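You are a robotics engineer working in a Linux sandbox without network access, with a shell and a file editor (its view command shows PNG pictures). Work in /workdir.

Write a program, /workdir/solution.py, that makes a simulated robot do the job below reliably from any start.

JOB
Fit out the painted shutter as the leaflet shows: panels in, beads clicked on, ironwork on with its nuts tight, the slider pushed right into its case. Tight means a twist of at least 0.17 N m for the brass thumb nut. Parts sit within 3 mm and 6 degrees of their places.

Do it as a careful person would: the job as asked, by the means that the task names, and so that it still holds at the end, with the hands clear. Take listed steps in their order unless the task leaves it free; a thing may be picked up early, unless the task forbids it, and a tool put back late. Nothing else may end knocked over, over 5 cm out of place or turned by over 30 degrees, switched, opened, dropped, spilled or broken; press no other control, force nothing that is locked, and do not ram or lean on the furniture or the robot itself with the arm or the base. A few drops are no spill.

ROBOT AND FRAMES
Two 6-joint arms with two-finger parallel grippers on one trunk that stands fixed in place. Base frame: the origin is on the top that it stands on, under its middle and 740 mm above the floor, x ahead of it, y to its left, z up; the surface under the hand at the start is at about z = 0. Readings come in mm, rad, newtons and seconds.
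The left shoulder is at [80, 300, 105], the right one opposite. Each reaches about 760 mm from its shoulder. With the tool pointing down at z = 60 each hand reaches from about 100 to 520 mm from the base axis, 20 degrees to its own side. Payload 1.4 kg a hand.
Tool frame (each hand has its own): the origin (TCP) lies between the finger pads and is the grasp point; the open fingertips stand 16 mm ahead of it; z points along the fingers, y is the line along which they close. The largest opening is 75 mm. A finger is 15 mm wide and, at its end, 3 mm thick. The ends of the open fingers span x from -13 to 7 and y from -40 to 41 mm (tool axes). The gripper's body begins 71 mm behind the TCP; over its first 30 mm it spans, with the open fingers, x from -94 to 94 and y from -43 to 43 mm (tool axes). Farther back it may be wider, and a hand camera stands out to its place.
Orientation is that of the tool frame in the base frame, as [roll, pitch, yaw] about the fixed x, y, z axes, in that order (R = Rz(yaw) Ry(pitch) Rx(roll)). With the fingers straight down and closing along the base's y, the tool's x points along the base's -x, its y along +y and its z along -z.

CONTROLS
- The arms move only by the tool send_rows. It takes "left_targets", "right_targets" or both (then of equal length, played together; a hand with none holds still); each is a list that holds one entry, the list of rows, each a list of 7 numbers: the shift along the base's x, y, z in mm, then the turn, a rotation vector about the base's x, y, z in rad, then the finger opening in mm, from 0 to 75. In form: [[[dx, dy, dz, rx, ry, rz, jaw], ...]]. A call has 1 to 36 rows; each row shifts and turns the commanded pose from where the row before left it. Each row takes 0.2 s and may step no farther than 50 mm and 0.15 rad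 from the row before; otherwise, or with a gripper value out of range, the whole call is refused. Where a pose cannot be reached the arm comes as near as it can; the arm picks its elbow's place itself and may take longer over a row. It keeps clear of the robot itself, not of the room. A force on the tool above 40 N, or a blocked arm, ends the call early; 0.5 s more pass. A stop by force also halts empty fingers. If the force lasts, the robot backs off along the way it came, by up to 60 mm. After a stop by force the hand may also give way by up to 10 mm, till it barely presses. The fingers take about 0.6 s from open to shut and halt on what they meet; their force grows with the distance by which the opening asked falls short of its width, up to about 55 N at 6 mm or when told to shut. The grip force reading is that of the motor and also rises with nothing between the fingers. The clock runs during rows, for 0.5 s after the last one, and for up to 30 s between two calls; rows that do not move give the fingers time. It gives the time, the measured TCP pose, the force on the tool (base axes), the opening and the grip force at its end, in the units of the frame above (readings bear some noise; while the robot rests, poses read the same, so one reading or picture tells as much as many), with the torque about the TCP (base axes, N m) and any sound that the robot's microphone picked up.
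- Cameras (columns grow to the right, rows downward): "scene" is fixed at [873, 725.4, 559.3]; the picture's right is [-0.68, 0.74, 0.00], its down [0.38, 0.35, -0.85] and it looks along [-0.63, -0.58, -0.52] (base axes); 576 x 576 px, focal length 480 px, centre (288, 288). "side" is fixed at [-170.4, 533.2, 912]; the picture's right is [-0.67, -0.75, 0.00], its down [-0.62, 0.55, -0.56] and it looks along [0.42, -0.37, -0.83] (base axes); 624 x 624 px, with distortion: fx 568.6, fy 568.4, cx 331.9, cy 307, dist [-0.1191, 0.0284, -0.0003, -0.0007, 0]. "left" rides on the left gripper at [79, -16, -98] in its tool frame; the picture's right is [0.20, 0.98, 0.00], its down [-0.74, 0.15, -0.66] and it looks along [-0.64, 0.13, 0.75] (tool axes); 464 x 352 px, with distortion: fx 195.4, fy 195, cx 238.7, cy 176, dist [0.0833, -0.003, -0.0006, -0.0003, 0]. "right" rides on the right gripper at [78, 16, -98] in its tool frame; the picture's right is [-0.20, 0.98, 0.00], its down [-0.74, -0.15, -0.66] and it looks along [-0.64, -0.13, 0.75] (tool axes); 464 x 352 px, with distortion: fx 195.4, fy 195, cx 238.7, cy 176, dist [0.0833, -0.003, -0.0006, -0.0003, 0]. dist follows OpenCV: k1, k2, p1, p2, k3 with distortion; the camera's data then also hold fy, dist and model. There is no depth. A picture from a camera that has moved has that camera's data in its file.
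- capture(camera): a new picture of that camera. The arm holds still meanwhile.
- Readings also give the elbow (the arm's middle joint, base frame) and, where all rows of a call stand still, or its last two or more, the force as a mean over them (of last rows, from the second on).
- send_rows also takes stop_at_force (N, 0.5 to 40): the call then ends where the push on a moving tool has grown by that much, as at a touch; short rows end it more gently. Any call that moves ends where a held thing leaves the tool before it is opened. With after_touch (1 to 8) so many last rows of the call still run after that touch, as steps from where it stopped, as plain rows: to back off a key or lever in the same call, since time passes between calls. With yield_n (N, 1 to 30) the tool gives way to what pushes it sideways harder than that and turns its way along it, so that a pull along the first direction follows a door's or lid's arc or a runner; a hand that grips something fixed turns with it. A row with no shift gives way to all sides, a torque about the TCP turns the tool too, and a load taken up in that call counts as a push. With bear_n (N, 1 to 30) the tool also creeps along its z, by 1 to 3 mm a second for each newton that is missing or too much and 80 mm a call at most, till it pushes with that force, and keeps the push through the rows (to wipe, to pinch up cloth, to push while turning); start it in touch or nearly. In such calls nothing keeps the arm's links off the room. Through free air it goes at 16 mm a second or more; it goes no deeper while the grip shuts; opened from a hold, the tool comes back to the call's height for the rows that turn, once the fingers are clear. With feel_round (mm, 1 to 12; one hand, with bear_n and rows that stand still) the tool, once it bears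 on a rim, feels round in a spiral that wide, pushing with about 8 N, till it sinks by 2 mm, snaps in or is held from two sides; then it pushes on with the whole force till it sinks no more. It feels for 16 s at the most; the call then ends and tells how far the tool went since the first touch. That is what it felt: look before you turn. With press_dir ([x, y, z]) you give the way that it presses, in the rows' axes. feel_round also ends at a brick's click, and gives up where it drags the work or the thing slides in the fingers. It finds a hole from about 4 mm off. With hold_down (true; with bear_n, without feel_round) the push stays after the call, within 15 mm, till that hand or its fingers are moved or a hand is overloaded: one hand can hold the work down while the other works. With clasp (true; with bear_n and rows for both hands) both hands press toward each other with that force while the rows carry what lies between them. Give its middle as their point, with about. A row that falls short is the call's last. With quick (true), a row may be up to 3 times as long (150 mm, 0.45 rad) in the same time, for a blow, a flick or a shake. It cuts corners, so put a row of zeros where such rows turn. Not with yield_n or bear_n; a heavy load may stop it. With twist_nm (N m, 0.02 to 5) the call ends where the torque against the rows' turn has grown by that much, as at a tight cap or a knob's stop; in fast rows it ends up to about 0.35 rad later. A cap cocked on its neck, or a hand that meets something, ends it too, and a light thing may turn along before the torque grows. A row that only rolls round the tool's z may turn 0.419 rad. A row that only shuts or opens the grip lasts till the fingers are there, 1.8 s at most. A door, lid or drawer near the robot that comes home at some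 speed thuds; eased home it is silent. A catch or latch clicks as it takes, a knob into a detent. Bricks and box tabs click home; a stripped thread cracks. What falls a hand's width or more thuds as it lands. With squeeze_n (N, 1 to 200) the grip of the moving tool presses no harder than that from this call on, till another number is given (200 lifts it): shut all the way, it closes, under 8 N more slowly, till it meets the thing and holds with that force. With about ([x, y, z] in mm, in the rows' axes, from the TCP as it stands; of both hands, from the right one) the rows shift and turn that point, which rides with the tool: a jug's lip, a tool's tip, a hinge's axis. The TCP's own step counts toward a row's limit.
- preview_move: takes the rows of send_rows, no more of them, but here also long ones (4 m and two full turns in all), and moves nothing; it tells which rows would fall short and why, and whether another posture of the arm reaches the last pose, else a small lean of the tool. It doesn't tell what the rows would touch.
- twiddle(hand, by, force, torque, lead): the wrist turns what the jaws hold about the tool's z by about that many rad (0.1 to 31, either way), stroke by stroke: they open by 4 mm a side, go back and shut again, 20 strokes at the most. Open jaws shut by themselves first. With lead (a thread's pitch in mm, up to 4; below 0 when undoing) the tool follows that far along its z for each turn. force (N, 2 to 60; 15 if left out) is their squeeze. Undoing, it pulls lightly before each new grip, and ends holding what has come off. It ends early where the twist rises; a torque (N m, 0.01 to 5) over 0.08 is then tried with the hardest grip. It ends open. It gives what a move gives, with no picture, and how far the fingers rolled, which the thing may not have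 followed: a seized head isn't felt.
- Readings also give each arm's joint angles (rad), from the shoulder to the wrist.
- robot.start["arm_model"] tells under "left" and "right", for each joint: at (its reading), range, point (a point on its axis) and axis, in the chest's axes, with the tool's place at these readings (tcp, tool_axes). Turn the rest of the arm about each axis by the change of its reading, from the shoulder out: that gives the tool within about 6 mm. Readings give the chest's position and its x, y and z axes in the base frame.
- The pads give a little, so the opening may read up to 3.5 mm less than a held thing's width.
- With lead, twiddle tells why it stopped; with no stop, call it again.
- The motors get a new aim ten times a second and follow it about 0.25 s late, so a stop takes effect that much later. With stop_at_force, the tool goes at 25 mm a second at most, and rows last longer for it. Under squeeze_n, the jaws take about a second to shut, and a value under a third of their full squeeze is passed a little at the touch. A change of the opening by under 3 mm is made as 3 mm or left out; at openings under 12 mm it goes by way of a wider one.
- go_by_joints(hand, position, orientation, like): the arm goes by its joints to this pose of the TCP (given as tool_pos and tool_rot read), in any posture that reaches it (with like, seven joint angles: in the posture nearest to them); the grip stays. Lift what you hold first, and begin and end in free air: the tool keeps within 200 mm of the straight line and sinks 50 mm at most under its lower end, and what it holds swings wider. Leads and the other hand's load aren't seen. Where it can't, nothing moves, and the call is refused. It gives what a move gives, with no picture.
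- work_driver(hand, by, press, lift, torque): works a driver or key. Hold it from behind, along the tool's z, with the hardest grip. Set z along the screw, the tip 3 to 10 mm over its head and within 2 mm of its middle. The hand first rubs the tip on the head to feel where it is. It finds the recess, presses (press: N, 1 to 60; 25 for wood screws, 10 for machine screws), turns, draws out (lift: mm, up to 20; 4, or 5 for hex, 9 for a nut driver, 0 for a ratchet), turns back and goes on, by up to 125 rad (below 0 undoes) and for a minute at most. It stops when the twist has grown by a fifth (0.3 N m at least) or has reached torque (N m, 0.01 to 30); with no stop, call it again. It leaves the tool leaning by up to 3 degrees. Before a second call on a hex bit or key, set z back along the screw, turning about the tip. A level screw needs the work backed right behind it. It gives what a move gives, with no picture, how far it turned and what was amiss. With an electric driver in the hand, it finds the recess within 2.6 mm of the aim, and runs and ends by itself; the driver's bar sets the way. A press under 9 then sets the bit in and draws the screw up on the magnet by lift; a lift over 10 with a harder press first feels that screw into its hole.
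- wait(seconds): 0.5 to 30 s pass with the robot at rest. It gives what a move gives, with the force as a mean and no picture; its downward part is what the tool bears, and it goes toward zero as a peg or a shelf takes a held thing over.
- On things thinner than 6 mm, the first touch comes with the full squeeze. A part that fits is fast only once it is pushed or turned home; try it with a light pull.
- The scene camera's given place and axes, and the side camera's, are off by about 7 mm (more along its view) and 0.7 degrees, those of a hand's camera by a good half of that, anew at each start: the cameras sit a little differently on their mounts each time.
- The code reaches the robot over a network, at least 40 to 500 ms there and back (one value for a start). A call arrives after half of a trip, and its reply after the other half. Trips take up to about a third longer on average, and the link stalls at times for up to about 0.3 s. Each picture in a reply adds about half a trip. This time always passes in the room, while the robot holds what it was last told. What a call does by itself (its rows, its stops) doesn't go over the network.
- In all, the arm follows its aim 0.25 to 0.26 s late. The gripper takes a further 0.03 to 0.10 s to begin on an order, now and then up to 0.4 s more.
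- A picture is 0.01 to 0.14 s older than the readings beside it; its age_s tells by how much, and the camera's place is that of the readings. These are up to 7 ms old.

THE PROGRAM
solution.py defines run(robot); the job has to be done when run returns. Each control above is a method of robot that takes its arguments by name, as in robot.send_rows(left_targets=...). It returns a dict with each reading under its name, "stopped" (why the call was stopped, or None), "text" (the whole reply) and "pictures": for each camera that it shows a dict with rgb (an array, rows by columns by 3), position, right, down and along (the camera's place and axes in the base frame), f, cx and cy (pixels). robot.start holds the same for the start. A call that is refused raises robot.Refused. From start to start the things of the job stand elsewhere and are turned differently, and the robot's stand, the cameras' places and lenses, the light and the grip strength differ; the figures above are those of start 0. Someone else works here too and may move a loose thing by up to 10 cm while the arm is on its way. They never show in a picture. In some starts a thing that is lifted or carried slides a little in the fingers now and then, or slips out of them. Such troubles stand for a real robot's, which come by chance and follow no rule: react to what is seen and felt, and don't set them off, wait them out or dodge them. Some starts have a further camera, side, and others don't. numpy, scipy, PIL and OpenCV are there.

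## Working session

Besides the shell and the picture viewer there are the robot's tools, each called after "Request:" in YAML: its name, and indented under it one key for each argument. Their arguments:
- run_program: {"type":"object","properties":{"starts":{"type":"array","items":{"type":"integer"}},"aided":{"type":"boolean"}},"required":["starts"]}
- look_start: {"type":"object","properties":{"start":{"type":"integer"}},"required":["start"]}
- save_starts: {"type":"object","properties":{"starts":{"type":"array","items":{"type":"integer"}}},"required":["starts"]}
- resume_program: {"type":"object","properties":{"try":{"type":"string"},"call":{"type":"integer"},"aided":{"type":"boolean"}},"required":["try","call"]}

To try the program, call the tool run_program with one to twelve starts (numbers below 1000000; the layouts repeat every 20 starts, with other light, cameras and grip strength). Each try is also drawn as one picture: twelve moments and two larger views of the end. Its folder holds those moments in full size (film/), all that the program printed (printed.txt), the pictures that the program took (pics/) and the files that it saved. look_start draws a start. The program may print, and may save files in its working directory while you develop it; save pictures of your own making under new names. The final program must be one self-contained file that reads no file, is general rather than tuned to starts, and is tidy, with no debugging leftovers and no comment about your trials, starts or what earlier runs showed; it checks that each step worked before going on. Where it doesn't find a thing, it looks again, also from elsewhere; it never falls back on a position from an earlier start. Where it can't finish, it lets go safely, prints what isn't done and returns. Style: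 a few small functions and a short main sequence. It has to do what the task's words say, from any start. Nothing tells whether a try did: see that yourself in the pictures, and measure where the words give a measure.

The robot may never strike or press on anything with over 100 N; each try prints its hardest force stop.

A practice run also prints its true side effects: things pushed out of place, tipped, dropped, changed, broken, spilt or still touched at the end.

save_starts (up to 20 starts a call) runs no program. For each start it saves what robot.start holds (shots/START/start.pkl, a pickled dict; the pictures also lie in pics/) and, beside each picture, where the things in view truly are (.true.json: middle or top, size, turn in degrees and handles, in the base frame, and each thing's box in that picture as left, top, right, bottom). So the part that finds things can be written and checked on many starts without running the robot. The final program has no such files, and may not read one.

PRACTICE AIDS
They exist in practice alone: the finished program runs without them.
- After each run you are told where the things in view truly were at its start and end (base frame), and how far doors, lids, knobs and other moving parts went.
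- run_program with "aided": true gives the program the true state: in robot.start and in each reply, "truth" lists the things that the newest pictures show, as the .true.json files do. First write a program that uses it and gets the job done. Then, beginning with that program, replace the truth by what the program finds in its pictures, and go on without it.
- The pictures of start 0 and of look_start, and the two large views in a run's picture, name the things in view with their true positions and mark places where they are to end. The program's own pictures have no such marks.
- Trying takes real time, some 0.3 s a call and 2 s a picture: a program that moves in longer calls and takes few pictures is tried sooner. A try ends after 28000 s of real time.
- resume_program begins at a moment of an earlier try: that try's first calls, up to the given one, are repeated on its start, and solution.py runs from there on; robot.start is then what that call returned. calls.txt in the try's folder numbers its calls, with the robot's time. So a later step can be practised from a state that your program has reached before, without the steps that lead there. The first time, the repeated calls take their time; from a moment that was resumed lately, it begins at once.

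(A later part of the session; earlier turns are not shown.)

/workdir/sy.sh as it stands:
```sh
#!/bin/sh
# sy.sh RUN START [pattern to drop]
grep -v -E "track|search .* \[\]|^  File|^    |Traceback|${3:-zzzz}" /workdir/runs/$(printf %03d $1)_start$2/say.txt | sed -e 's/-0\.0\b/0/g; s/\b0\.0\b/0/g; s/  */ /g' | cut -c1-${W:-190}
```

```bash
cd /workdir && cat src/c_arm.py src/d_plan.py
```

```text
# ---------------------------------------------------------------- arms

DOWN = np.diag([-1., 1, -1, 1])                        # the tool with its fingers straight down
FLANGE = shift(-44, 0, -166.25) @ DOWN                 # the tool as seen from the wrist
LOW = np.array([-2.4, -1.5, -1.0, -3.05, -1.5, -2.04])
HIGH = np.array([2.4, 2.0, 1.45, -.05, 1.5, 2.04])
# The left hand's finger outlines as its camera sees them, each from its root outside over the tip to the inside.
FINGERS = np.array([[[5.3, -25.7, -59.5], [5.4, -25.6, -54.7], [5.3, -8.1, -12.7], [4.9, -3.5, 14.1],
                     [4.6, -.8, 16.3], [-11.4, -.4, 9.3], [-50.5, -2.8, -35.5]],
                    [[3.3, 24.5, -65.6], [5.0, 22.6, -49.4], [5.3, 6.9, -12.4], [5.1, 2.0, 15.3],
                     [3.9, 0, 16.0], [-6.6, -1.5, 12.4], [-49.4, 1.7, -32.4]]])
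# Errors of an arm: its foot, joint zeros, sag, the tool's seat, and what holds near the last look alone.
ERRORS = np.r_[spread((20, 20, 5), (1, 1, 3.5)), np.radians([2.5] * 4 + [5] + [.8] * 5), spread(1, .3), spread(.8, .2)]
LOCAL = slice(22, 28)


def forward(a):
    """The tool's pose, from the arm's foot, at joint angles a."""
    return (turn(2, a[0]) @ shift(20, 0, 105) @ turn(1, a[1]) @ shift(0, 0, 264) @ turn(1, a[2]) @ shift(245, 0, 60)
            @ turn(1, a[3]) @ shift(0, 0, -74) @ turn(0, a[4]) @ turn(2, a[5]) @ FLANGE)


def inverse(tool):
    """Joint angles for tool poses given from the arm's foot; out of reach the elbow is past its limit."""
    x, y, up, _ = np.moveaxis(tool @ inv(FLANGE), (-2, -1), (0, 1))
    swing, forearm = np.arctan2(y[3], x[3]), np.hypot(245, 60)
    out, aside = np.cos(swing) * x + np.sin(swing) * y, np.cos(swing) * y - np.sin(swing) * x
    pitch = np.arctan2(out[2], up[2])
    r, z = out[3] - 20 + 74 * np.sin(pitch), up[3] - 105 + 74 * np.cos(pitch)
    bend = np.arccos(np.clip((r * r + z * z - 264 ** 2 - forearm ** 2) / (2 * 264 * forearm), -1, 1))
    shoulder = np.arctan2(r, z) - np.arctan2(forearm * np.sin(bend), 264 + forearm * np.cos(bend))
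    elbow = bend - np.arctan2(245, 60)
    return np.stack([swing, shoulder, elbow, pitch - shoulder - elbow, -np.arcsin(np.clip(aside[2], -1, 1)),
                     np.arctan2(aside[0], aside[1])], -1)


TUCKED = inverse(shift(270, 0, 200) @ turn(1, -.26) @ DOWN)


def slack(a):
    """How far, in rad, joint angles are from their nearest limit."""
    return np.minimum(a - LOW, HIGH - a).min(-1)


def joint_path(corners, step=.12):
    """Joint angles in even steps from the first corner through the others."""
    path = []
    for a, b in zip(corners, corners[1:]):
        count = int(max(np.abs(b - a).max() / step, norm(forward(a)[:3, 3] - forward(b)[:3, 3]) / (290 * step))) + 1
        path += [a + (b - a) * (k + 1) / count for k in range(count)]
    return path


def routes(start, goal):
    """Ways for the tool from one pose to another: straight, then level at several heights, then more and more drawn in."""
    a, b = inverse(start), inverse(goal)
    straight = [start, *map(forward, joint_path([a, b]))]
    for lift in (None, 0, 12, 25):
        heights = np.linspace(start[2, 3], goal[2, 3], len(straight))
        route = [shift(0, 0, (z if lift is None else heights.max() + lift) - T[2, 3]) @ T for z, T in zip(heights, straight)]
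        if slack(inverse(np.array(route))).min() > 0:
            yield route[1:] if lift is None else route + [goal]
    for tuck in (0, .1, .2, .35, .6, 1):
        corners = [a, *(end + tuck * (TUCKED - end) * (0, 1, 1, 1, 1, 0) for end in (a, b)), b]
        yield list(map(forward, joint_path(corners)))


def between(A, B, t):
    T = shift(*(A[:3, 3] + t * (B[:3, 3] - A[:3, 3])))
    T[:3, :3] = A[:3, :3] @ from_vector(t * to_vector(inv(A) @ B))[:3, :3]
    return T


def rows_through(poses, jaw):
    return [[*map(float, B[:3, 3] - A[:3, 3]), *map(float, to_vector(B @ inv(A))[3:].round(9)), jaw]
            for A, B in zip(poses, poses[1:])]


class Arm:
    """One arm with its hand camera. Its methods take and give true poses, in shutter axes."""

    def __init__(self, robot, name, sounds):
        self.robot, self.name, self.sounds, self.side = robot, name, sounds, 1 if name == "left" else -1
        self.foot = shift(60, 300 * self.side, 0)           # in the robot's axes
        self.stand = self.foot                              # in shutter axes, once the shutter is found
        self.errors, self.doubt = np.zeros(len(ERRORS)), np.diag(ERRORS ** 2)
        self.reply, self.jaw = robot.start, 75.
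        self.held = self.grasp = self.taken = None          # the part in the hand, the grip and its first pose there
        self.lost = None                                    # the kind and the last pose of a part that slipped out
        self.shunned, self.previewed = [], {}               # tool poses that went wrong, and those asked about
        self.looked_from, self.gains = self.reading(), 1
        self.mount = self.given_mount = inv(self.foot @ self.reading()) @ View(robot.start["pictures"][name]).pose

    def read(self, what):
        return self.reply[f"{self.name}_{what}"]

    def reading(self):
        T = shift(*self.read("tool_pos"))
        T[:3, :3] = Rotation.from_euler("xyz", self.read("tool_rot")).as_matrix()
        return inv(self.foot) @ T

    def true(self, reading, errors=None):
        """Where the tool is when it reads so."""
        e, a = self.errors if errors is None else errors, inverse(reading)
        upper, fore, hand = np.sin(a[1]), np.cos(a[1] + a[2]), np.sin(a[1:4].sum())
        sag = [0, e[11] * upper + e[12] * fore, e[13] * fore, e[14] * hand, e[15] * np.sin(a[4]), 0]
        bent = forward(a + np.r_[0, e[6:11]] + sag) @ inv(forward(a)) @ reading
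        return self.stand @ from_vector(e[:6]) @ bent @ from_vector(e[16:22] + e[LOCAL])

    def tool(self):
        return self.true(self.reading())

    def aim(self, goal):
        """The reading at which the tool is at the goal."""
        reading = inv(self.stand @ from_vector(self.errors[:6])) @ goal
        for _ in range(3):
            reading = reading @ inv(self.true(reading)) @ goal
        return reading

    def call(self, control, **arguments):
        try:
            self.reply = getattr(self.robot, control)(**arguments)
        except self.robot.Refused as refusal:
            raise Trouble(f"a move was refused: {refusal}")
        self.sounds.add(str(self.reply.get("heard", "")))
        if self.held and self.read("gripper_width") < self.grasp.width - 6:
            self.held, self.lost = None, (self.held.kind, self.tool() @ self.held.pose)
            raise Trouble("it slipped out of the fingers")
        return self.reply

    def play(self, readings, jaw=None, rest=0, origin=None, **options):
        """Moves on through these readings, from the present one unless told otherwise. Returns why it stopped early."""
        self.jaw = self.jaw if jaw is None else float(min(jaw, 75))
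        poses = [self.reading() if origin is None else origin]
        for goal in readings:
            step, start = to_vector(inv(poses[-1]) @ goal), poses[-1]
            count = int(max(norm(step[:3]) / 40, norm(step[3:]) / (.4 if options.get("quick") else .14))) + 1
            poses += [between(start, goal, (k + 1) / count) for k in range(count)]
        rows = rows_through(poses + poses[-1:] * rest, self.jaw)
        for first in range(0, len(rows), 36):
            if self.call("send_rows", **{self.name + "_targets": [rows[first:first + 36]]}, **options)["stopped"]:
                break
        return self.reply["stopped"]

    def angles(self, goals):
        """Roughly, the joint readings at which the tool is at the goals."""
        return inverse(inv(self.stand @ from_vector(self.errors[:6])) @ goals) - np.r_[0, self.errors[6:11]]

    def reaches(self, goal):
        """Whether the arm gets to a goal without meeting itself. Near its own foot, the robot is asked."""
        out, key = (goal - self.stand)[:2, 3], tuple(np.rint(goal[:3] * (30, 30, 30, .3)).flat)
        if norm(out) < 215 and key not in self.previewed:
            end = inverse(self.aim(shift(*-4 * unit(out), 0) @ goal))
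            path = joint_path([inverse(self.reading()), np.r_[end[0], TUCKED[1:5], end[5]], end], .35)
            rows = rows_through([self.reading(), *map(forward, path)], 75.)
            self.previewed[key] = "every row is in reach" in self.robot.preview_move(**{self.name + "_targets": [rows]})
        return self.previewed.get(key, True)

    def give_up(self, goal, why):
        """Ends a step, and has the planner prefer another tool pose next time."""
        self.shunned.append(goal)
        raise Trouble(why)

    def leaned(self, goal):
        """The goal, leaned outward as little as brings it within reach."""
        x, y = goal[:2, 3] - self.stand[:2, 3]
        pivot = spot(*goal[:3, 3], np.degrees(np.arctan2(y, x)))
        choices = np.array([pivot @ turn(1, -lean) @ inv(pivot) @ goal for lean in np.arange(0, .9, .02)])
        return choices[slack(self.angles(choices)).clip(max=.03).argmax()]

    def move(self, goal, **options):
        return self.play([self.aim(goal)], **options)

    def grip(self, opening):
        self.play([], opening, rest=1)
        return self.read("gripper_width")

    def press(self, way, newtons, **options):
        """Bears on something in a direction."""
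        way = unit((self.aim(shift(*10 * way) @ self.tool()) - self.reading())[:3, 3])
        self.play([], rest=6, bear_n=newtons, press_dir=way.tolist(), **options)

    def settle(self, goal, within=.7, tries=5):
        """Creeps up to a goal in free air, against the joints' friction."""
        for _ in range(tries):
            if apart(self.tool(), goal) < within or self.move(goal, rest=1):
                break

    def fingers(self, width):
        return (FINGERS + np.array([[[0, -width / 2, 0]], [[0, width / 2, 0]]])) * (1, self.side, 1)

    def capture(self):
        """A picture that knows the arm's reading and the hand's opening."""
        view = View(self.robot.capture(camera=self.name)["pictures"][self.name])
        view.rgb *= self.gains
        view.reading, view.width = inv(self.foot) @ view.pose @ inv(self.given_mount), self.read("gripper_width")
        return view

    def mask_hand(self, view):
        hand = np.zeros(view.free.shape, np.uint8)
        for u in view.pixels(carry(inv(self.mount), self.fingers(view.width))):
            cv2.fillPoly(hand, [np.rint(np.vstack([u, (u[-1, 0], 400), (u[0, 0], 400)])).astype(np.int32)], 1)
        hand[int(u[-1, 1]) - 15:] = 1
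        view.free &= cv2.dilate(hand, np.ones((7, 7))) == 0

    def calibrate_mount(self, views):
        """Finds the camera's true place on the hand from the open fingers' outlines."""
        ends = self.fingers(75)
        edge = np.repeat(range(6), (6, 25, 14, 1, 4, 25))
        t = np.concatenate([(np.arange(n) + .5) / n for n in np.bincount(edge)])[:, None]
        points = (ends[:, edge] * (1 - t) + ends[:, edge + 1] * t).reshape(-1, 3)
        tangents = ((ends[:, edge + 1] - ends[:, edge]) * np.array([-1, 1])[:, None, None] * self.side).reshape(-1, 3)
        sides, prior = np.tile((ANY, BLACK), (len(points), 1)), np.diag(spread((3, 3, 6), .4) ** -2)

        def seen(d):
            back = inv(self.given_mount @ from_vector(d))
            return carry(back, points), *views[0].normals(carry(back, points), tangents @ back[:3, :3].T)

        def contrast(d):
            there, normal, _ = seen(d)
            pixels = views[0].pixels(there) + np.array([-3, 3])[:, None, None] * normal
            return sum(-np.diff(tint(view.colours(pixels))[..., 0], axis=0).clip(-.2, 0).mean() for view in views)

        d = max((np.r_[xyz, 0, 0, 0.] for xyz in box(range(-9, 10, 3), range(-9, 10, 3), range(-20, 21, 4))), key=contrast)
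        for reach in (8, 6, 4, 3, 2, 2):
            there, normal, moves = seen(d)
            jacobian, H, g = -np.c_[moves, np.cross(there, moves)], prior.copy(), -prior @ d
            for view in views:
                offset, merit = find_edges(view, view.pixels(there), normal, sides, reach)
                weight = 4 / len(views) * merit / (1 + (4 * offset / reach) ** 2)
                H += jacobian.T @ (jacobian * weight[:, None])
                g += jacobian.T @ (weight * offset)
            d = d + np.linalg.solve(H, g)
        self.mount = self.given_mount @ from_vector(d)

    def expect(self, view):
        """Sets the view's pose by the arm's model; what was local to the last look fades with distance."""
        keep = .9 * np.exp(-norm(to_vector(inv(self.looked_from) @ view.reading) * (1, 1, 1, 200, 200, 200)) / 60)
        self.errors[LOCAL] *= keep
        self.doubt[LOCAL] *= keep
        self.doubt[:, LOCAL] *= keep
        self.doubt[LOCAL, LOCAL] += np.diag(ERRORS[LOCAL] ** 2) * (1 - keep ** 2)
        self.looked_from = view.reading
        view.pose = self.true(view.reading) @ self.mount
        return view.pose

    def learn(self, view, parts, rough=False):
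        """Fits a view and folds the camera pose that it shows into the arm's errors, as a Kalman filter.

        While the model is still rough, the fit starts from many poses. Returns how well the view fits.
        """
        expected = self.expect(view)
        jacobian = np.array([to_vector(inv(expected) @ self.true(view.reading, self.errors + d) @ self.mount)
                             for d in np.eye(len(ERRORS)) * 1e-5]).T / 1e-5
        before, starts, fits = jacobian @ self.doubt @ jacobian.T, [expected], []
        if rough:
            starts += [inv(shutter_match([view], (0, 0), 330, range(-14, 15, 2))) @ expected]
            starts += [start @ from_vector(d) for d in np.random.default_rng(0).multivariate_normal(np.zeros(6), before, 8)
                       for start in starts]
        for view.pose in starts:
            after, agreement = fit_camera(view, expected, before, parts, (14, 10, 7) * rough + (8, 5, 3, 2, 2))
            miss = to_vector(inv(expected) @ view.pose)
            fits.append((agreement - .06 * bool(fits) - miss @ inv(before) @ miss / 400, after, view.pose))
            if fits[-1][0] > .62:
                break
        agreement, after, view.pose = max(fits, key=lambda fit: fit[0])
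        gain, errors = self.doubt @ jacobian.T @ inv(before), self.errors
        for _ in range(3):
            miss = to_vector(inv(self.true(view.reading) @ self.mount) @ view.pose)
            self.errors = errors + gain @ (miss + jacobian @ (self.errors - errors))
        self.doubt = self.doubt - gain @ (before - after) @ gain.T
        return agreement

    def calibrate(self, views, order):
        """Fits the arm's model afresh to views of the shutter, taken in this order. Tells whether they agree."""
        self.errors, self.doubt = np.zeros(len(ERRORS)), np.diag(ERRORS ** 2)
        self.calibrate_mount(views)
        for view in views:
            self.mask_hand(view)
        agreements = [self.learn(views[k], [], rough=True) for k in order]
        say(" ".join("%.2f" % a for a in agreements), self.errors[:3], np.degrees(self.errors[3:11]), 100 * white_balance(views))
        if min(agreements[:2]) < .5:
            return False
        self.gains = white_balance(views)
        for view in views:
            view.rgb *= self.gains
        return True


# ---------------------------------------------------------------- planning

# The leaflet on its stand behind the board, and the wall at the bench's end.
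ROOM = Shape([(np.vstack([box((240, 440), (-245, 245), [0]), box([340], (-245, 245), [290])]), ANY),
              (box((-900, 900), (-900, -765), (0, 900)), ANY)])
# The arms' feet and the camera mast, in the robot's axes.
TRUNK = Shape([(rod((60, y, 0), (60, y, 170), 48), ANY) for y in (300, -300)]
              + [(box((25, 97), (y - 102, y + 102), (0, 8)), ANY) for y in (300, -300)]
              + [(rod((0, 0, 0), (0, 0, 55), 55), ANY), (rod((0, 0, 0), (0, 0, 600), 25), ANY)])

RELAY = 2.5      # the cost of setting a part down on its way
SLIDE = 122      # how far outside its place the slider starts
# A part that is let go this many degrees from a stance topples into it.
LEAN = {"long bead": 30, "short bead": 30, "handle": 28, "nut": 14, "slider": 13}


class Grip:
    """A way to hold a part: the pads' place, the tool's turn and tilt when the part is rolled so, and the width held.

    A makeshift grip serves to move a part, but not to fit it.
    """

    def __init__(self, point, roll, degrees, tilt, width, cost, makeshift):
        self.makeshift = makeshift
        self.pose = (shift(*point) @ turn(0, -np.radians(roll)) @ spot(0, 0, 0, degrees) @ turn(1, -np.radians(tilt))
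                     @ DOWN @ shift(0, 0, -9))
        self.width, self.opening, self.cost = width, width + 12, cost + (tilt / (50 if roll else 30)) ** 2


def grips(point, turns, width, cost=0., tilts=range(-20, 41, 5), roll=0, makeshift=False):
    return [Grip(point, roll, degrees, tilt, width, cost, makeshift) for degrees in turns for tilt in tilts]


ALONG, ACROSS, WIDE = (0, 180), (90, 270), range(-45, 46, 5)
# A bead that lies on its side or its back is taken by the very fingertips, to be toppled.
BEAD_HOLDS = ((0, 10.5, 18, 0), (9.5, 7, 14, 90), (-9.5, 7, 14, -90), (0, -1, 18, 180))
BEAD_GRIPS = sum((grips((0, y, z), ALONG, width, roll=roll)
                  + sum((grips((x, y, z), ALONG, width, 1, range(-45, 46, 15), roll, True) for x in (-26, 26)), [])
                  for y, z, width, roll in BEAD_HOLDS), [])
GRIPS = {"panel": grips((0, 0, 20), ALONG, 40) + grips((0, 0, 20), ACROSS, 60, .3),
         "long bead": BEAD_GRIPS,
         "short bead": BEAD_GRIPS,
         "hinge": grips((0, 29.6, 12), ALONG, 15) + grips((0, 29.6, 11), ACROSS, 51, .3),
         "case": grips((5, 0, 14), ALONG, 17),
         "handle": (grips((0, 0, 33), ALONG, 10) + grips((28, 0, 30), ALONG, 10, 1) + grips((-28, 0, 30), ALONG, 10, 1)
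                    + grips((0, 3, 36.3), ALONG, 10, roll=102)),
         "nut": (grips((0, 0, 15), range(0, 360, 20), 24, tilts=(0, 10, 20, 30))
                 + grips((0, 1, 13.8), ACROSS, 24, tilts=WIDE, roll=90)
                 + grips((0, 0, 9), ACROSS, 24, tilts=WIDE, roll=180)
                 + grips((0, 0, 9), (0, 30, 60, 120, 150, 180, 210, 240, 300, 330), 24, tilts=[0], roll=180)),
         "slider": (grips((-41.5, 0, 28), range(0, 360, 30), 15.5, tilts=(0, 10, 20, 30))
                    + grips((-41.5, 2, 26.5), ACROSS, 15.5, tilts=WIDE, roll=82)
                    + grips((-41.5, -2, 26.5), ACROSS, 15.5, tilts=WIDE, roll=-82))}


# A finger at several heights z of the tool: how far it reaches back along x, and how thick it is.
SECTIONS = ((13, -6, 3), (7, -12, 4.5), (0, -20, 6), (-12, -31, 8), (-30, -48, 15), (-52, -55, 25))
FINGER = Shape([(np.vstack([box((5, back), (0, thick), [z]) for z, back, thick in some]), BLACK)
                for some in (SECTIONS[:4], SECTIONS[3:])])


def hand_points(opening):
    """Points (x, y, z, radius) that cover the fingers, the hand, its camera and the wrist, in tool axes."""
    points = [(x, s * (opening / 2 + t), z, 0) for z, back, thick in SECTIONS for x in np.linspace(5, back, 3)
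              for t in (0, thick) for s in (1, -1)]
    points += [(x, y, -81, 10) for x in (-84, -56, -28, 0) for y in (-45, 0, 45)]
    return np.array(points + [(79, 16, -98, 20), (79, -16, -98, 20), (-44, 0, -130, 45)])


def clearance(arm, tool, opening, parts, load=None):
    """Least distance of the hand, the wrist and a part in the hand from all else."""
    hand = hand_points(opening)
    wrist = tool @ inv(FLANGE) @ turn(2, -arm.angles(tool)[5])
    points = np.vstack([carry(tool, hand[:, :3]), carry(wrist, [(55, 0, 0), (0, 0, 74)])])
    radii = np.r_[hand[:, 3], 50, 50]
    if load:
        points = np.vstack([points, carry(tool @ load.pose, load.shape.skin)])
        radii = np.r_[radii, np.zeros(len(load.shape.skin))]
    things = [(SHUTTER, np.eye(4)), (ROOM, np.eye(4)), (TRUNK, arm.stand @ inv(arm.foot))]
    near = [(p.shape, p.pose) for p in parts if norm(p.pose[:3, 3] - tool[:3, 3]) < p.shape.radius + 130]
    gaps = [(shape.distance(carry(inv(pose), points)) - radii).min() for shape, pose in things + near]
    if near:
        x, y, z = carry(inv(tool), np.vstack([carry(pose, shape.skin) for shape, pose in near])).T
        gaps.append(FINGER.distance(np.c_[x, abs(y) - opening / 2, z]).min())
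    return min(gaps)


def reach_cost(arm, tools):
    """0 where tool poses, and those a little above them, are well within reach; more toward its limits."""
    spare = np.minimum(slack(arm.angles(tools)), slack(arm.angles(shift(0, 0, 20) @ tools)))
    return np.where(spare > .015, 2 * ramp(spare, .15, .015) ** 2, np.inf)


def room_cost(arm, tool, grip, parts):
    gap = clearance(arm, shift(0, 0, 6) @ tool, grip.opening, parts)
    cost = 4 * ramp(gap, 6, 0) + 20 * ramp(gap, 0, -10) + 2 * sum(apart(tool, bad) < 12 for bad in arm.shunned)
    return cost if arm.reaches(tool) else np.inf


def cheapest(choices, extra):
    """The least (cost, choice) of such pairs after a dearer reckoning adds extra(*choice) to each."""
    best = np.inf, None
    for cost, choice in sorted(choices, key=lambda pair: pair[0]):
        if cost >= best[0]:
            break
        best = min(best, (cost + extra(*choice), choice), key=lambda pair: pair[0])
    return best


def stroke(arm, place, parts):
    """The longest run of tool poses, turning clockwise, along which a hand can turn a nut on its stud."""
    radial = np.degrees(np.arctan2(*(place - arm.stand)[1::-1, 3]))
    runs = [[]]
    for degrees in range(140, -141, -7):
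        upright = spot(*place[:3, 3], radial + degrees) @ shift(0, 0, 3) @ GRIPS["nut"][0].pose
        tool = arm.leaned(upright)
        if (apart(tool, upright) < 3.5 and slack(arm.angles(tool)) > .02 and clearance(arm, tool, 34, parts) > 1
                and arm.reaches(tool)):
            runs[-1].append(tool)
        else:
            runs.append([])
    return max(runs, key=len)


def transfer(arms, kind, source, places, parts, final=False):
    """The cheapest way (cost, (arm, grip, pose)) for one hand to bring a part from a pose to one of some places."""
    steep = -.2 if not final else -.99 if kind == "nut" else -.7
    ways = [g for g in GRIPS[kind] if source[2] @ g.pose[:, 2] < -.65 and abs(source[2] @ g.pose[:, 1]) < .5
            and places[0][2] @ g.pose[:, 2] < steep and not (final and g.makeshift)]
    poses, choices = np.array([g.pose for g in ways]), []
    for arm in arms if ways else []:
        take = reach_cost(arm, source @ poses) + [g.cost for g in ways]
        if take.min() == np.inf:
            continue
        run = stroke(arm, places[0], parts) if final and kind == "nut" else []
        for pose in places:
            cost = take + reach_cost(arm, pose @ poses)
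            if final and kind == "slider":
                cost += reach_cost(arm, pose @ shift(SLIDE, 0, 0) @ poses)
            if final and kind == "nut":    # it goes on early in a stroke, and the longer that is the better
                step = (pose @ poses)[:, :3, 1] @ np.array([t[:3, 1] for t in run]).reshape(-1, 3).T
                cost += np.where(step > .997, 14 / (len(run) - np.arange(len(run))), np.inf).min(1, initial=np.inf)
            choices += [(c, (arm, g, pose)) for c, g in zip(cost, ways) if c < np.inf]
    return cheapest(choices, lambda arm, g, pose: sum(room_cost(arm, p @ g.pose, g, parts) for p in (source, pose)))


def free_spots(arms, kind, roll, parts, margin=2):
    """Level places, clear of all else and away from the arms' feet, where a part can lie in a stance."""
    corners = carry(laid(kind, roll), SHAPES[kind].corners)
    low, high = corners.min(0) - margin, corners.max(0) + margin
    sole = box(*(np.linspace(low[i], high[i], int((high[i] - low[i]) / 7) + 2) for i in (0, 1)), [3])
    things = [(p.shape, p.pose) for p in parts] + [(TRUNK, arms[0].stand @ inv(arms[0].foot))]
    for x, y in itertools.product((-215, -185, -90, 0, 90, 180), range(-400, 401, 40)):
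        if min(norm(arm.stand[:2, 3] - (x, y)) for arm in arms) < 190:
            continue
        z = ground(np.array([[x, y, 0.]]))[0]
        for degrees in [0] if kind == "nut" else range(0, 180, 45):
            above = carry(spot(x, y, z, degrees), sole)
            if (SHUTTER.distance(above - (0, 0, 4)).max() < 0 and SHUTTER.distance(above).min() > 1.5
                    and all(thing.distance(carry(inv(there), np.vstack([above, above + 24 * UP]))).min() > 12
                            for thing, there in things)):
                yield from (spot(x, y, z, degrees + more) for more in range(0, 360, 45 if kind == "nut" else 180))


def toppling(kind, roll):
    """The next stance on the way to upright, and the roll at which the part is let go to fall into it."""
    toward = 90 if roll == 180 else 0
    return toward, toward + np.sign(roll) * LEAN.get(kind, 0)


def plan(arms, part, place, parts):
    """The next move (cost, (arm, grip, pose)) for a part: to its place, or first to a spot on the way there."""
    kind, roll, others = part.kind, stance(part.kind, part.pose), [p for p in parts if p is not part]

    def onward(ground_pose, lying):
        source = ground_pose @ laid(kind, lying)
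        if lying:
            return RELAY + transfer(arms, kind, source, [ground_pose @ laid(kind, toppling(kind, lying)[1])], others)[0]
        return transfer(arms, kind, source, variants(kind, place), others, True)[0]

    if entered(kind, part.pose, place):
        return transfer(arms, kind, part.pose, [min(variants(kind, place), key=lambda p: apart(p, part.pose))], others, True)
    best = transfer(arms, kind, part.pose, variants(kind, place), others, True)
    for lying, held_at in [toppling(kind, roll)] + [(roll, roll)] * bool(roll):
        moves = []
        for pose in free_spots(arms, kind, lying, others, 8 if roll else 2) if best[0] > RELAY * (1 + bool(lying)) else []:
            cost, move = transfer(arms, kind, part.pose, [pose @ laid(kind, held_at)], others)
            way = sum(norm((pose - end)[:2, 3]) for end in (part.pose, place))
            moves.append((cost + RELAY + way / 1000, (move, pose)))
        cost, choice = cheapest(moves, lambda _, pose: onward(pose, lying))
        if cost < best[0]:
            best = cost, choice[0]
    return best
```

```bash
cd /workdir && for s in 2 3 16 19 18 17 11 15 10 1 5 0; do echo "== $s"; grep -E "TROUBLE|FAILED|OVERTIME|STRIP|SLID" runs/010_start$s/say.txt | cut -c1-150 | head -30; done
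```

```text
== 2
  SLID (-1.7 0.3 0.6 -0.3 -0.2 0.0) 0.22 0.63
  SLID (-0.0 0.3 -1.6 -0.4 -0.7 0.5) 0.61 0.77
== 3
  SLID (-1.9 -0.4 0.6 0.7 -0.5 0.0) 0.40 0.67
  at grip (-0.6 -0.2 -11.2 -0.3 0.1 0.0)  TROUBLE 334 the hand does not get to it F[-0.5 -0.3 -1. ] w30.2 stops so far: 1, the hardest at 40 N / row 2
  SLID (-2.8 -0.5 0.2 -0.2 -2.0 0.1) 0.38 0.80
  SLID (-1.8 -0.1 0.2 0.0 -0.1 -0.0) 0.42 0.68
  SLID (-0.9 0.5 0.6 -0.2 -0.2 0.4) 0.41 0.72
STRIP 0.48/0.02  0.59/-0.01  0.43/-0.05  0.45/-0.07  0.45/-0.11  0.40/-0.14  0.34/-0.18  0.31/-0.21  0.30/-0.24  0.27/-0.28  0.21/-0.31  0.13/-0.35  0
== 16
  TROUBLE 64 it is out of reach F[-1.4 -1.6 -0.4] w75.1 
  TROUBLE 71 it is out of reach F[-1.1 -0.8 -1. ] w75.1 
  TROUBLE 78 it is out of reach F[-0.3  0.2 -0.5] w75.1 
  TROUBLE 85 it is out of reach F[-1.2 -1.1  0.3] w75.1 
  TROUBLE 92 it is out of reach F[-0.2 -1.1 -0.1] w75.1 
  SLID (-1.8 0.2 1.1 0.3 3.3 0.6) 0.18 0.64
  SLID (8.7 0.4 -4.5 -0.5 -2.2 0.1) 0.23 0.60
  SLID (-0.8 0.1 -0.1 -0.1 -4.4 -0.0) 0.39 0.67
  SLID (-0.9 0.1 0.2 0.0 -4.6 -0.0) 0.18 0.68
  SLID (-7.8 -0.0 2.1 -0.2 -4.0 -0.0) 0.16 0.76
== 19
  TROUBLE 219 it lies otherwise than it seemed F[ 0.7  0.9 -0.2] w74.8 
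  SLID (-3.8 0.5 5.7 -0.2 0.3 1.1) 0.45 0.69
  TROUBLE 373 it lies otherwise than it seemed F[-1.5 -0.9 -0.2] w74.8 
  TROUBLE 457 it slipped out of the fingers F[1.7 1.5 0.6] w0.0 row 4: the held thing left the tool
  SLID (11.5 0.4 -5.2 -0.4 -2.7 0.2) 0.17 0.59
  SLID (-1.8 0.1 0.1 -0.2 -6.6 -0.0) 0.25 0.62
  SLID (-10.6 0.0 2.9 -0.2 -2.9 -0.0) 0.24 0.70
  SLID (0.7 -0.2 4.0 -0.0 -1.3 -0.1) 0.40 0.62
  TROUBLE 714 it slipped out of the fingers F[-2.3 -0.1 -0.9] w0.0 row 6: the held thing left the tool
FAILED nut 4 it was not found
== 18
  SLID (-0.5 -0.7 -1.8 1.2 0.6 0.3) 0.48 0.76
  SLID (-1.6 -0.3 -0.2 0.5 -0.1 0.0) 0.30 0.72
  TROUBLE 103 it lies otherwise than it seemed F[-0.6  1.7  0.3] w74.9 
  SLID (-1.8 0.3 0.8 0.1 -0.4 -0.3) 0.39 0.76
  SLID (-3.5 -0.3 2.4 -2.7 0.0 1.4) 0.26 0.53
  TROUBLE 473 it does not sit fast in its place F[1.6 1.3 0.8] w74.9 
  SLID (-0.3 -0.3 1.3 -2.0 1.7 1.2) 0.39 0.62
  TROUBLE 533 it slipped out of the fingers F[-1.   1.  -0.6] w0.0 went since the first touch: [12.4, 2.6, -4.3] / row 6: the held thing left the tool
  TROUBLE 544 it lies otherwise than it seemed F[-1.5  1.1 -1.4] w74.9 
FAILED hinge 0 it was not found
  TROUBLE 752 it lies otherwise than it seemed F[-2.1  2.  -0.6] w74.9 
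FAILED hinge 1 it was not found
  TROUBLE 884 it lies otherwise than it seemed F[-0.3 -0.4  0.2] w74.9 
  TROUBLE 893 it lies otherwise than it seemed F[-2.4  1.4 -1.2] w74.9 
  SLID (5.6 -0.2 0.1 -0.0 -1.1 -0.1) 0.12 0.78
  stop 12 -0.06 (-1.4 -0.6 0.1 -0.1 0.1 -0.5) F[ 0.8  0.6 -0.6] w22.3 row 3: the torque grew by the amount asked 0.02 0.07 0.03 0.02 0.01 0.02 0.03 0.
== 17
  TROUBLE 131 it slipped out of the fingers F[ 2.2 -0.5  0.8] w0.0 row 12: the held thing left the tool
  SLID (0.3 0.4 -0.6 0.4 -1.2 0.1) 0.43 0.68
  SLID (-2.0 0.3 1.5 -0.5 -0.3 0.2) 0.22 0.67
  SLID (-0.3 0.2 -2.3 -0.2 0.7 0.3) 0.62 0.79
  TROUBLE 517 it slipped out of the fingers F[-1.3  1.2 -0.9] w0.0 went since the first touch: [0.8, 1.9, -10.6] / stops so far: 1, the hardest at 40 
  TROUBLE 527 it lies otherwise than it seemed F[-2.2  0.2 -1.1] w75.0 stops so far: 1, the hardest at 40 N
  TROUBLE 536 it lies otherwise than it seemed F[-2.7  0.  -0.3] w75.0 stops so far: 1, the hardest at 40 N
  TROUBLE 547 it lies otherwise than it seemed F[-0.8  0.1  0.1] w26.9 stops so far: 1, the hardest at 40 N
  TROUBLE 556 it lies otherwise than it seemed F[1.6 0.4 0.4] w74.6 stops so far: 1, the hardest at 40 N
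  TROUBLE 567 it lies otherwise than it seemed F[-0.1  0.4  0.6] w27.6 stops so far: 1, the hardest at 40 N
  TROUBLE 576 it lies otherwise than it seemed F[1.4 0.6 0.4] w75.0 stops so far: 1, the hardest at 40 N
  TROUBLE 587 it lies otherwise than it seemed F[0.4 0.9 0. ] w26.7 stops so far: 1, the hardest at 40 N
  TROUBLE 596 it lies otherwise than it seemed F[ 0.8 -0.8  0.2] w74.6 stops so far: 1, the hardest at 40 N
  TROUBLE 605 it lies otherwise than it seemed F[1.5 1.2 0. ] w74.6 stops so far: 1, the hardest at 40 N
  TROUBLE 616 it lies otherwise than it seemed F[ 1.6 -0.3  0.7] w27.3 stops so far: 1, the hardest at 40 N
  TROUBLE 625 it lies otherwise than it seemed F[-2.3  1.2 -0.3] w74.6 stops so far: 1, the hardest at 40 N
  TROUBLE 634 it lies otherwise than it seemed F[3.1 0.6 0.7] w74.6 stops so far: 1, the hardest at 40 N
  TROUBLE 643 it lies otherwise than it seemed F[-0.5 -0.3 -0.1] w74.6 stops so far: 1, the hardest at 40 N
  TROUBLE 652 it lies otherwise than it seemed F[-1.7 -0.7 -1.8] w74.6 stops so far: 1, the hardest at 40 N
  TROUBLE 671 the grip failed F[1.1 0.1 3.1] w26.9 stops so far: 1, the hardest at 40 N
  TROUBLE 680 it lies otherwise than it seemed F[-2.8 -0.1 -1. ] w75.0 stops so far: 1, the hardest at 40 N
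  TROUBLE 689 it lies otherwise than it seemed F[-3.6  0.7 -0.3] w75.0 stops so far: 1, the hardest at 40 N
  TROUBLE 698 it lies otherwise than it seemed F[-2.4 -0.1 -1.1] w75.0 stops so far: 1, the hardest at 40 N
  TROUBLE 707 it lies otherwise than it seemed F[ 0.1 -0.4 -1.2] w75.0 stops so far: 1, the hardest at 40 N
  TROUBLE 716 it lies otherwise than it seemed F[2.  0.6 0.6] w75.0 stops so far: 1, the hardest at 40 N
  TROUBLE 725 it lies otherwise than it seemed F[-2.5  0.8 -0.7] w75.0 stops so far: 1, the hardest at 40 N
  TROUBLE 736 it lies otherwise than it seemed F[ 0.7 -0.2  0.2] w26.8 stops so far: 1, the hardest at 40 N
  TROUBLE 745 it lies otherwise than it seemed F[ 0.1 -0.2  0.4] w75.0 stops so far: 1, the hardest at 40 N
FAILED hinge 1 it lies otherwise than it seemed
  TROUBLE 810 it slipped out of the fingers F[-1.2 -0.3 -0.2] w0.0 stops so far: 1, the hardest at 40 N / row 2: the held thing left the tool
== 11
  SLID (-2.0 -0.4 -0.3 0.1 0.6 0.1) 0.48 0.64
  TROUBLE 666 it does not sit fast in its place F[0.4 0.  0.4] w75.0 stops so far: 1, the hardest at 44 N
  SLID (-3.2 0.1 5.2 -0.0 -1.8 0.0) 0.60 0.77
  SLID (-0.1 0.1 2.7 -0.2 4.2 0.0) 0.42 0.59
  TROUBLE 800 it slipped out of the fingers F[-0.6  0.5  0.1] w0.0 right hand out of reach, approached as far as the arm can: row 1 (row 1: joint 4 at
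  TROUBLE 811 it lies otherwise than it seemed F[-0.1 -0.8  0.6] w75.0 stops so far: 5, the hardest at 44 N
  TROUBLE 832 it cannot be set down there F[ 0.3 -1.4  2.1] w22.6 stops so far: 5, the hardest at 44 N / row 1: FORCE
  SLID (1.1 0.0 -1.1 -0.0 -14.3 -0.0) 0.13 0.36
  TROUBLE 1015 it does not go in F[-4.  -1.7 -2.2] w22.2 stops so far: 8, the hardest at 46 N
  SLID (-0.8 0.2 -2.3 0.0 10.5 -0.0) 0.40 0.64
  SLID (-3.4 0.2 0.9 0.0 -0.3 0.0) 0.20 0.42
  SLID (-3.1 0.1 -0.7 -0.1 12.2 -0.0) 0.21 0.44
  SLID (-0.1 -0.0 -1.4 -0.1 -6.9 0.0) 0.11 0.36
  TROUBLE 1173 it does not go in F[ 2.1  2.8 16.9] w22.4 stops so far: 12, the hardest at 46 N
  TROUBLE 1327 it does not go in F[-2.3 -1.4  1.1] w22.1 stops so far: 12, the hardest at 46 N
OVERTIME
== 15
  SLID (-2.0 -0.5 -1.5 0.4 -0.0 -0.3) 0.34 0.68
  TROUBLE 229 it slipped out of the fingers F[ 0.7 -0.2 -1. ] w0.0 row 2: the held thing left the tool
  TROUBLE 1467 it slipped out of the fingers F[ 0.1 -0.4  0.1] w0.0 row 7: the held thing left the tool
  SLID (-1.5 0.1 3.9 -0.0 -1.7 0.0) 0.48 0.64
  TROUBLE 1657 it does not sit fast in its place F[-0.4  0.4 -1.2] w75.0 
  TROUBLE 1669 it lies otherwise than it seemed F[ 0.8 -1.8 -0.8] w75.0 
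  at grip (0.2 0.0 -12.3 0.6 -0.8 0.2)  TROUBLE 1685 the hand does not get to it F[-1.3  1.4  4.8] w35.8 stops so far: 1, the hardest at 49 N / row 2:
OVERTIME
== 10
  TROUBLE 40 it slipped out of the fingers F[-0.6  0.9  0.1] w0.0 row 6: the held thing left the tool
  SLID (-1.0 0.4 -0.8 -0.6 -0.3 0.2) 0.57 0.72
  TROUBLE 1326 it slipped out of the fingers F[ 1.6 -0.4  1. ] w0.0 row 4: the held thing left the tool
  TROUBLE 1349 it cannot be set down there F[0.3 0.  5.7] w14.9 row 1: FORCE
  TROUBLE 1385 it cannot be set down there F[ 1.3 -1.8  7.1] w14.9 row 1: FORCE
  TROUBLE 1420 it cannot be set down there F[ 3.  -3.1  7.6] w14.8 row 1: FORCE
== 1
  SLID (1.5 -0.5 2.4 0.4 -2.7 0.0) 0.16 0.76
  SLID (-0.4 -0.0 2.0 0.3 -2.5 -0.8) 0.45 0.64
  at grip (-1.8 0.5 -16.4 -0.0 -0.3 0.0)  TROUBLE 261 the hand does not get to it F[ 0.1 -0.1  0.4] w30.0 right hand out of reach, approached as far a
  at grip (-0.9 -0.3 -11.9 -0.1 -0.2 -0.2)  TROUBLE 283 the hand does not get to it F[-0.5 -0.7  0.2] w30.1 right hand out of reach, approached as far
  TROUBLE 461 it lies otherwise than it seemed F[2.2 1.4 0.8] w75.0 
  SLID (5.9 0.5 -0.1 -0.3 -2.0 0.2) 0.48 0.69
  SLID (-1.1 0.1 0.2 -0.3 -6.7 -0.1) 0.24 0.65
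== 5
  SLID (-1.1 0.4 -1.7 -1.1 0.4 0.1) 0.50 0.75
  TROUBLE 311 it lies otherwise than it seemed F[1.  0.8 0.8] w29.7 
  SLID (-1.8 0.3 0.2 -0.2 -0.1 -0.0) 0.23 0.76
  SLID (-4.7 0.0 5.1 -0.0 2.3 -0.0) 0.51 0.84
== 0
  SLID (-1.4 0.4 -0.4 0.3 0.5 -0.1) 0.24 0.71
  SLID (1.4 -0.3 -1.1 -0.1 1.6 -0.2) 0.37 0.58
  TROUBLE 896 it does not sit fast in its place F[-0.2 -0.9 -0.3] w75.0 
FAILED nut 3 it was not found
OVERTIME
```

```bash
cd /workdir && W=260 ./sy.sh 10 5 "confirm|at grip|hover|in\?" | sed -n '/^nut/,$p'
```

```text
nut 541 right tilt 0 cost 0.4 (-78.9 -376.9 9.0 0 0 -0.3) -> (88.3 125.0 39.7 0 0 100.0)
 stroke 35 1 
 stop 5 -0.02 (-2.1 -0.1 -0.2 -0.1 -0.2 -0.4) F[0.9 1.1 2.1] w22.8 row 5: the torque grew by the amount asked 0.09 0.01 0.06 0.09 0.05 0.05 0.03 0.03 0.02 0.04 0.04 0.04 0.05 0.07 0.03 0.04 
 stop 8 -0.07 (-0.1 -0.6 0.5 0.3 0.9 0.3) F[-3.3 -1.3 -1. ] w22.8 row 11: the torque grew by the amount asked 0.03 -0.00 0.02 -0.00 -0.03 0.01 -0.02 0.01 -0.03 0.03 0.04 0.03 -0.02 -0.02 0.03 0.03 
 stop 10 0.34 (-0.6 -0.7 0.8 -0.1 0.1 -3.0) F[0.6 0.6 1.6] w22.8 0.11 0.15 0.19 0.24 0.32 strokes 10 True {''}
 result 638 0.69 1.00 (1.0 0 0.1 0.1 0 0)
nut 638 right tilt 0 cost 2.3 (87.5 -418.1 9.0 0 0 0) -> (88.3 -125.0 39.7 0 0 -100.0)
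 stroke 35 2 
 stop 2 -0.04 (-0.7 0 0.6 0.1 -0.3 1.0) F[ 2.6 -0.2 2.9] w22.8 row 9: the torque grew by the amount asked -0.02 0.03 0.04 0.01 0.01 0.00 0.04 -0.06 0.03 -0.02 -0.01 -0.02 0.02 0.07 -0.02 0.03 
 stop 8 -0.02 (-0.7 0.4 -0.1 0.3 -0.2 -2.2) F[ 1.2 -0.6 3.2] w22.8 row 8: the torque grew by the amount asked -0.01 -0.02 -0.03 0.02 0.02 0.03 -0.02 0.03 -0.03 0.01 0.02 -0.00 0.05 -0.03 -0.03 -0.01 
 stop 10 0.42 (-1.9 -0.6 -0.2 -0.2 0.1 -3.1) F[ 2.1 0.3 -2.9] w22.8 0.19 0.21 0.09 0.16 0.16 0.24 0.39 strokes 10 True {''}
 result 739 0.75 1.00 (-0.5 -0.2 0.2 0 0 0)
nut 739 right tilt 0 cost 0.5 (-26.2 -418.0 9.0 0 0 0.1) -> (-93.0 175.0 39.7 0 0 80.0)
 stroke 36 5 
 stop 1 -0.03 (0.5 0.1 0.3 0.1 0.1 0.6) F[-0.2 -0.5 0.6] w22.8 row 3: the torque grew by the amount asked 0.04 0.04 0.05 -0.01 -0.00 0.04 0.04 0.04 0.02 0.06 0.05 0.05 0.02 0.05 0.04 0.06 
 stop 4 -0.04 (1.1 -0.2 -1.1 0.3 0.2 -0.2) F[0.6 0. 0.9] w22.8 row 2: the torque grew by the amount asked 0.03 0.05 -0.02 0.00 -0.03 -0.03 -0.04 0.05 -0.00 0.01 -0.03 0.03 -0.02 -0.01 -0.00 -0.02 
 stop 7 -0.06 (-0.7 0.3 -0.2 0.2 0.4 1.8) F[1.6 0.3 2.1] w22.8 row 7: the torque grew by the amount asked 0.06 -0.02 0.03 0.06 -0.01 0.04 -0.00 0.07 0.06 0.06 0.08 0.03 0.05 0.03 0.05 0.02 
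 stop 10 -0.04 (0.9 0.1 -1.0 0 0 0.4) F[0.7 1. 1.5] w22.8 row 3: the torque grew by the amount asked 0.06 0.05 -0.00 0.07 0.04 0.01 0.00 0.04 0.06 0.06 0.06 0.04 0.05 0.05 0.03 0.05 
 stop 13 0.47 (-0.9 -0.2 0.5 -0.1 -0.4 -3.3) F[ 0.9 -0.1 1.9] w22.8 0.12 0.15 0.14 0.11 0.16 0.17 0.19 0.29 0.27 strokes 13 True {''}
 result 881 0.73 1.00 (0.5 1.0 0.2 0 0 0)
nut 881 right tilt 0 cost 0.4 (32.7 -417.9 9.0 0 0 -1.0) -> (-93.0 15.0 39.7 0 0 60.0)
 stroke 36 4 
 stop 2 -0.03 (0.5 0.1 0.8 0 0 -1.7) F[-1.2 -0.7 0.7] w22.4 row 12: the torque grew by the amount asked 0.02 -0.00 0.00 0.03 0.02 0.03 0.02 0.05 0.02 0.05 0.04 -0.01 0.03 0.04 0.02 0.02 
 stop 5 0.02 (-0.3 0.4 0.5 0.1 0 -0.2) F[-0.6 1.8 0.7] w22.8 row 2: the torque grew by the amount asked 0.10 0.05 -0.00 0.02 0.02 0.02 0.03 0.02 0.06 0.04 0.05 0.02 0.07 0.03 0.05 0.04 
 stop 8 -0.04 (-1.1 0.6 0 -0.2 -0.2 -0.1) F[-0.1 0.8 0.1] w22.8 row 2: the torque grew by the amount asked 0.03 -0.01 -0.04 0.02 0.01 0.01 0.00 0.05 0.02 0.05 -0.01 0.03 0.03 0.06 -0.02 0.02 
 stop 11 -0.07 (1.0 0.1 0.2 -0.1 0.3 0.1) F[ 1.7 -0.3 -0.1] w22.4 row 4: the torque grew by the amount asked 0.02 0.03 0.01 0.03 -0.02 0.03 -0.00 0.00 -0.01 0.03 0.02 -0.01 0.00 -0.01 -0.01 0.02 
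 stop 12 -0.21 (0.4 0.5 1.3 -0.2 -0.2 0.6) F[-1.6 -2.2 0.1] w22.0 row 9: the torque grew by the amount asked 0.19 0.33 0.26 strokes 12 True {''}
 result 1018 0.74 1.00 (0 0.5 0.1 0 0 0)
nut 1018 right tilt 45 cost 4.2 (159.2 -447.2 9.0 0 0 -0.1) -> (90.0 -320.0 9.0 0 0 90.0)
 SLID (-4.7 0 5.1 0 2.3 0) 0.51 0.84
 set down 1039 (0.6 1.1 -1.2 -0.1 0.1 -0.1) F[-0.5 -0.3 1.1] w22.8 
nut 1043 right tilt 0 cost 0.4 (88.9 -319.4 9.0 0 0 89.9) -> (-93.0 -45.0 39.7 0 0 140.0)
 stroke 36 1 
 stop 1 -0.02 (0 -0.4 1.1 0 -0.1 -2.8) F[ 0.8 -1.5 -0.3] w22.4 row 4: the torque grew by the amount asked -0.01 0.01 0.04 0.03 0.02 0.01 0.03 0.05 0.03 0.00 0.02 0.02 0.01 0.02 0.01 0.00 
 stop 4 0.04 (0 -0.6 0.5 0.2 0.1 -0.3) F[-0.8 -2.2 -0.5] w22.8 row 3: the torque grew by the amount asked -0.00 0.02 0.01 0.03 0.05 0.03 0.02 0.05 0.01 -0.01 0.03 0.02 0.03 0.02 0.05 0.02 
 stop 5 -0.02 (-0.4 -0.1 0.1 0.1 -0.1 1.8) F[0.5 0.9 1.2] w22.8 row 4: the torque grew by the amount asked 0.01 0.05 0.05 0.04 0.04 0.06 0.06 0.04 0.04 0.03 0.05 0.07 0.04 0.06 0.02 0.05 
 stop 6 -0.03 (-0.7 -0.3 0.8 0.1 -0.1 -3.2) F[0.8 0.8 1. ] w22.8 row 5: the torque grew by the amount asked 0.03 0.03 0.03 0.02 0.03 0.02 0.06 0.04 0.06 0.05 0.03 0.04 0.02 0.03 0.04 0.07 
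 stop 9 -0.04 (-1.0 -0.6 2.0 -0.2 -0.5 3.3) F[-0.5 -0.7 0.9] w22.8 row 13: the torque grew by the amount asked -0.01 0.02 -0.01 -0.00 -0.00 0.03 -0.03 -0.01 -0.02 -0.04 0.03 0.03 0.03 0.02 0.00 0.01 
 stop 12 -0.05 (-0.3 0 -0.5 -0.1 0.1 -0.2) F[ 1. -0.9 -0.1] w22.8 row 3: the torque grew by the amount asked 0.05 0.07 0.03 0.01 0.02 0.08 -0.00 0.01 0.04 0.02 0.06 -0.00 0.04 0.07 0.01 0.04 
 stop 13 -0.09 (-1.3 -0.4 1.0 0 -0.5 -2.2) F[-2.1 0.8 1.5] w22.8 row 12: the torque grew by the amount asked 0.14 0.17 0.26 0.27 0.26 0.29 strokes 13 True {''}
 result 1217 0.68 1.00 (0.7 0.3 0.1 0 0 0)
slider 1217 right tilt 20 cost 0.4 (184.6 -317.6 9.0 0 0 -90.3) -> (-93.0 -150.0 40.5 0 0 -90.0)
 pressed 18 [ -93.1 -148.1 48.4] F[ 2.2 -17.1 -14.4] w15.0 
 result 1257 0.87 1.00 (-0.2 -0.4 -0.1 0 0.1 0)
END
calls 1258 previews 142 cpu 230 waited 3732 wall 4484 sim 2048.4 MB 160
```

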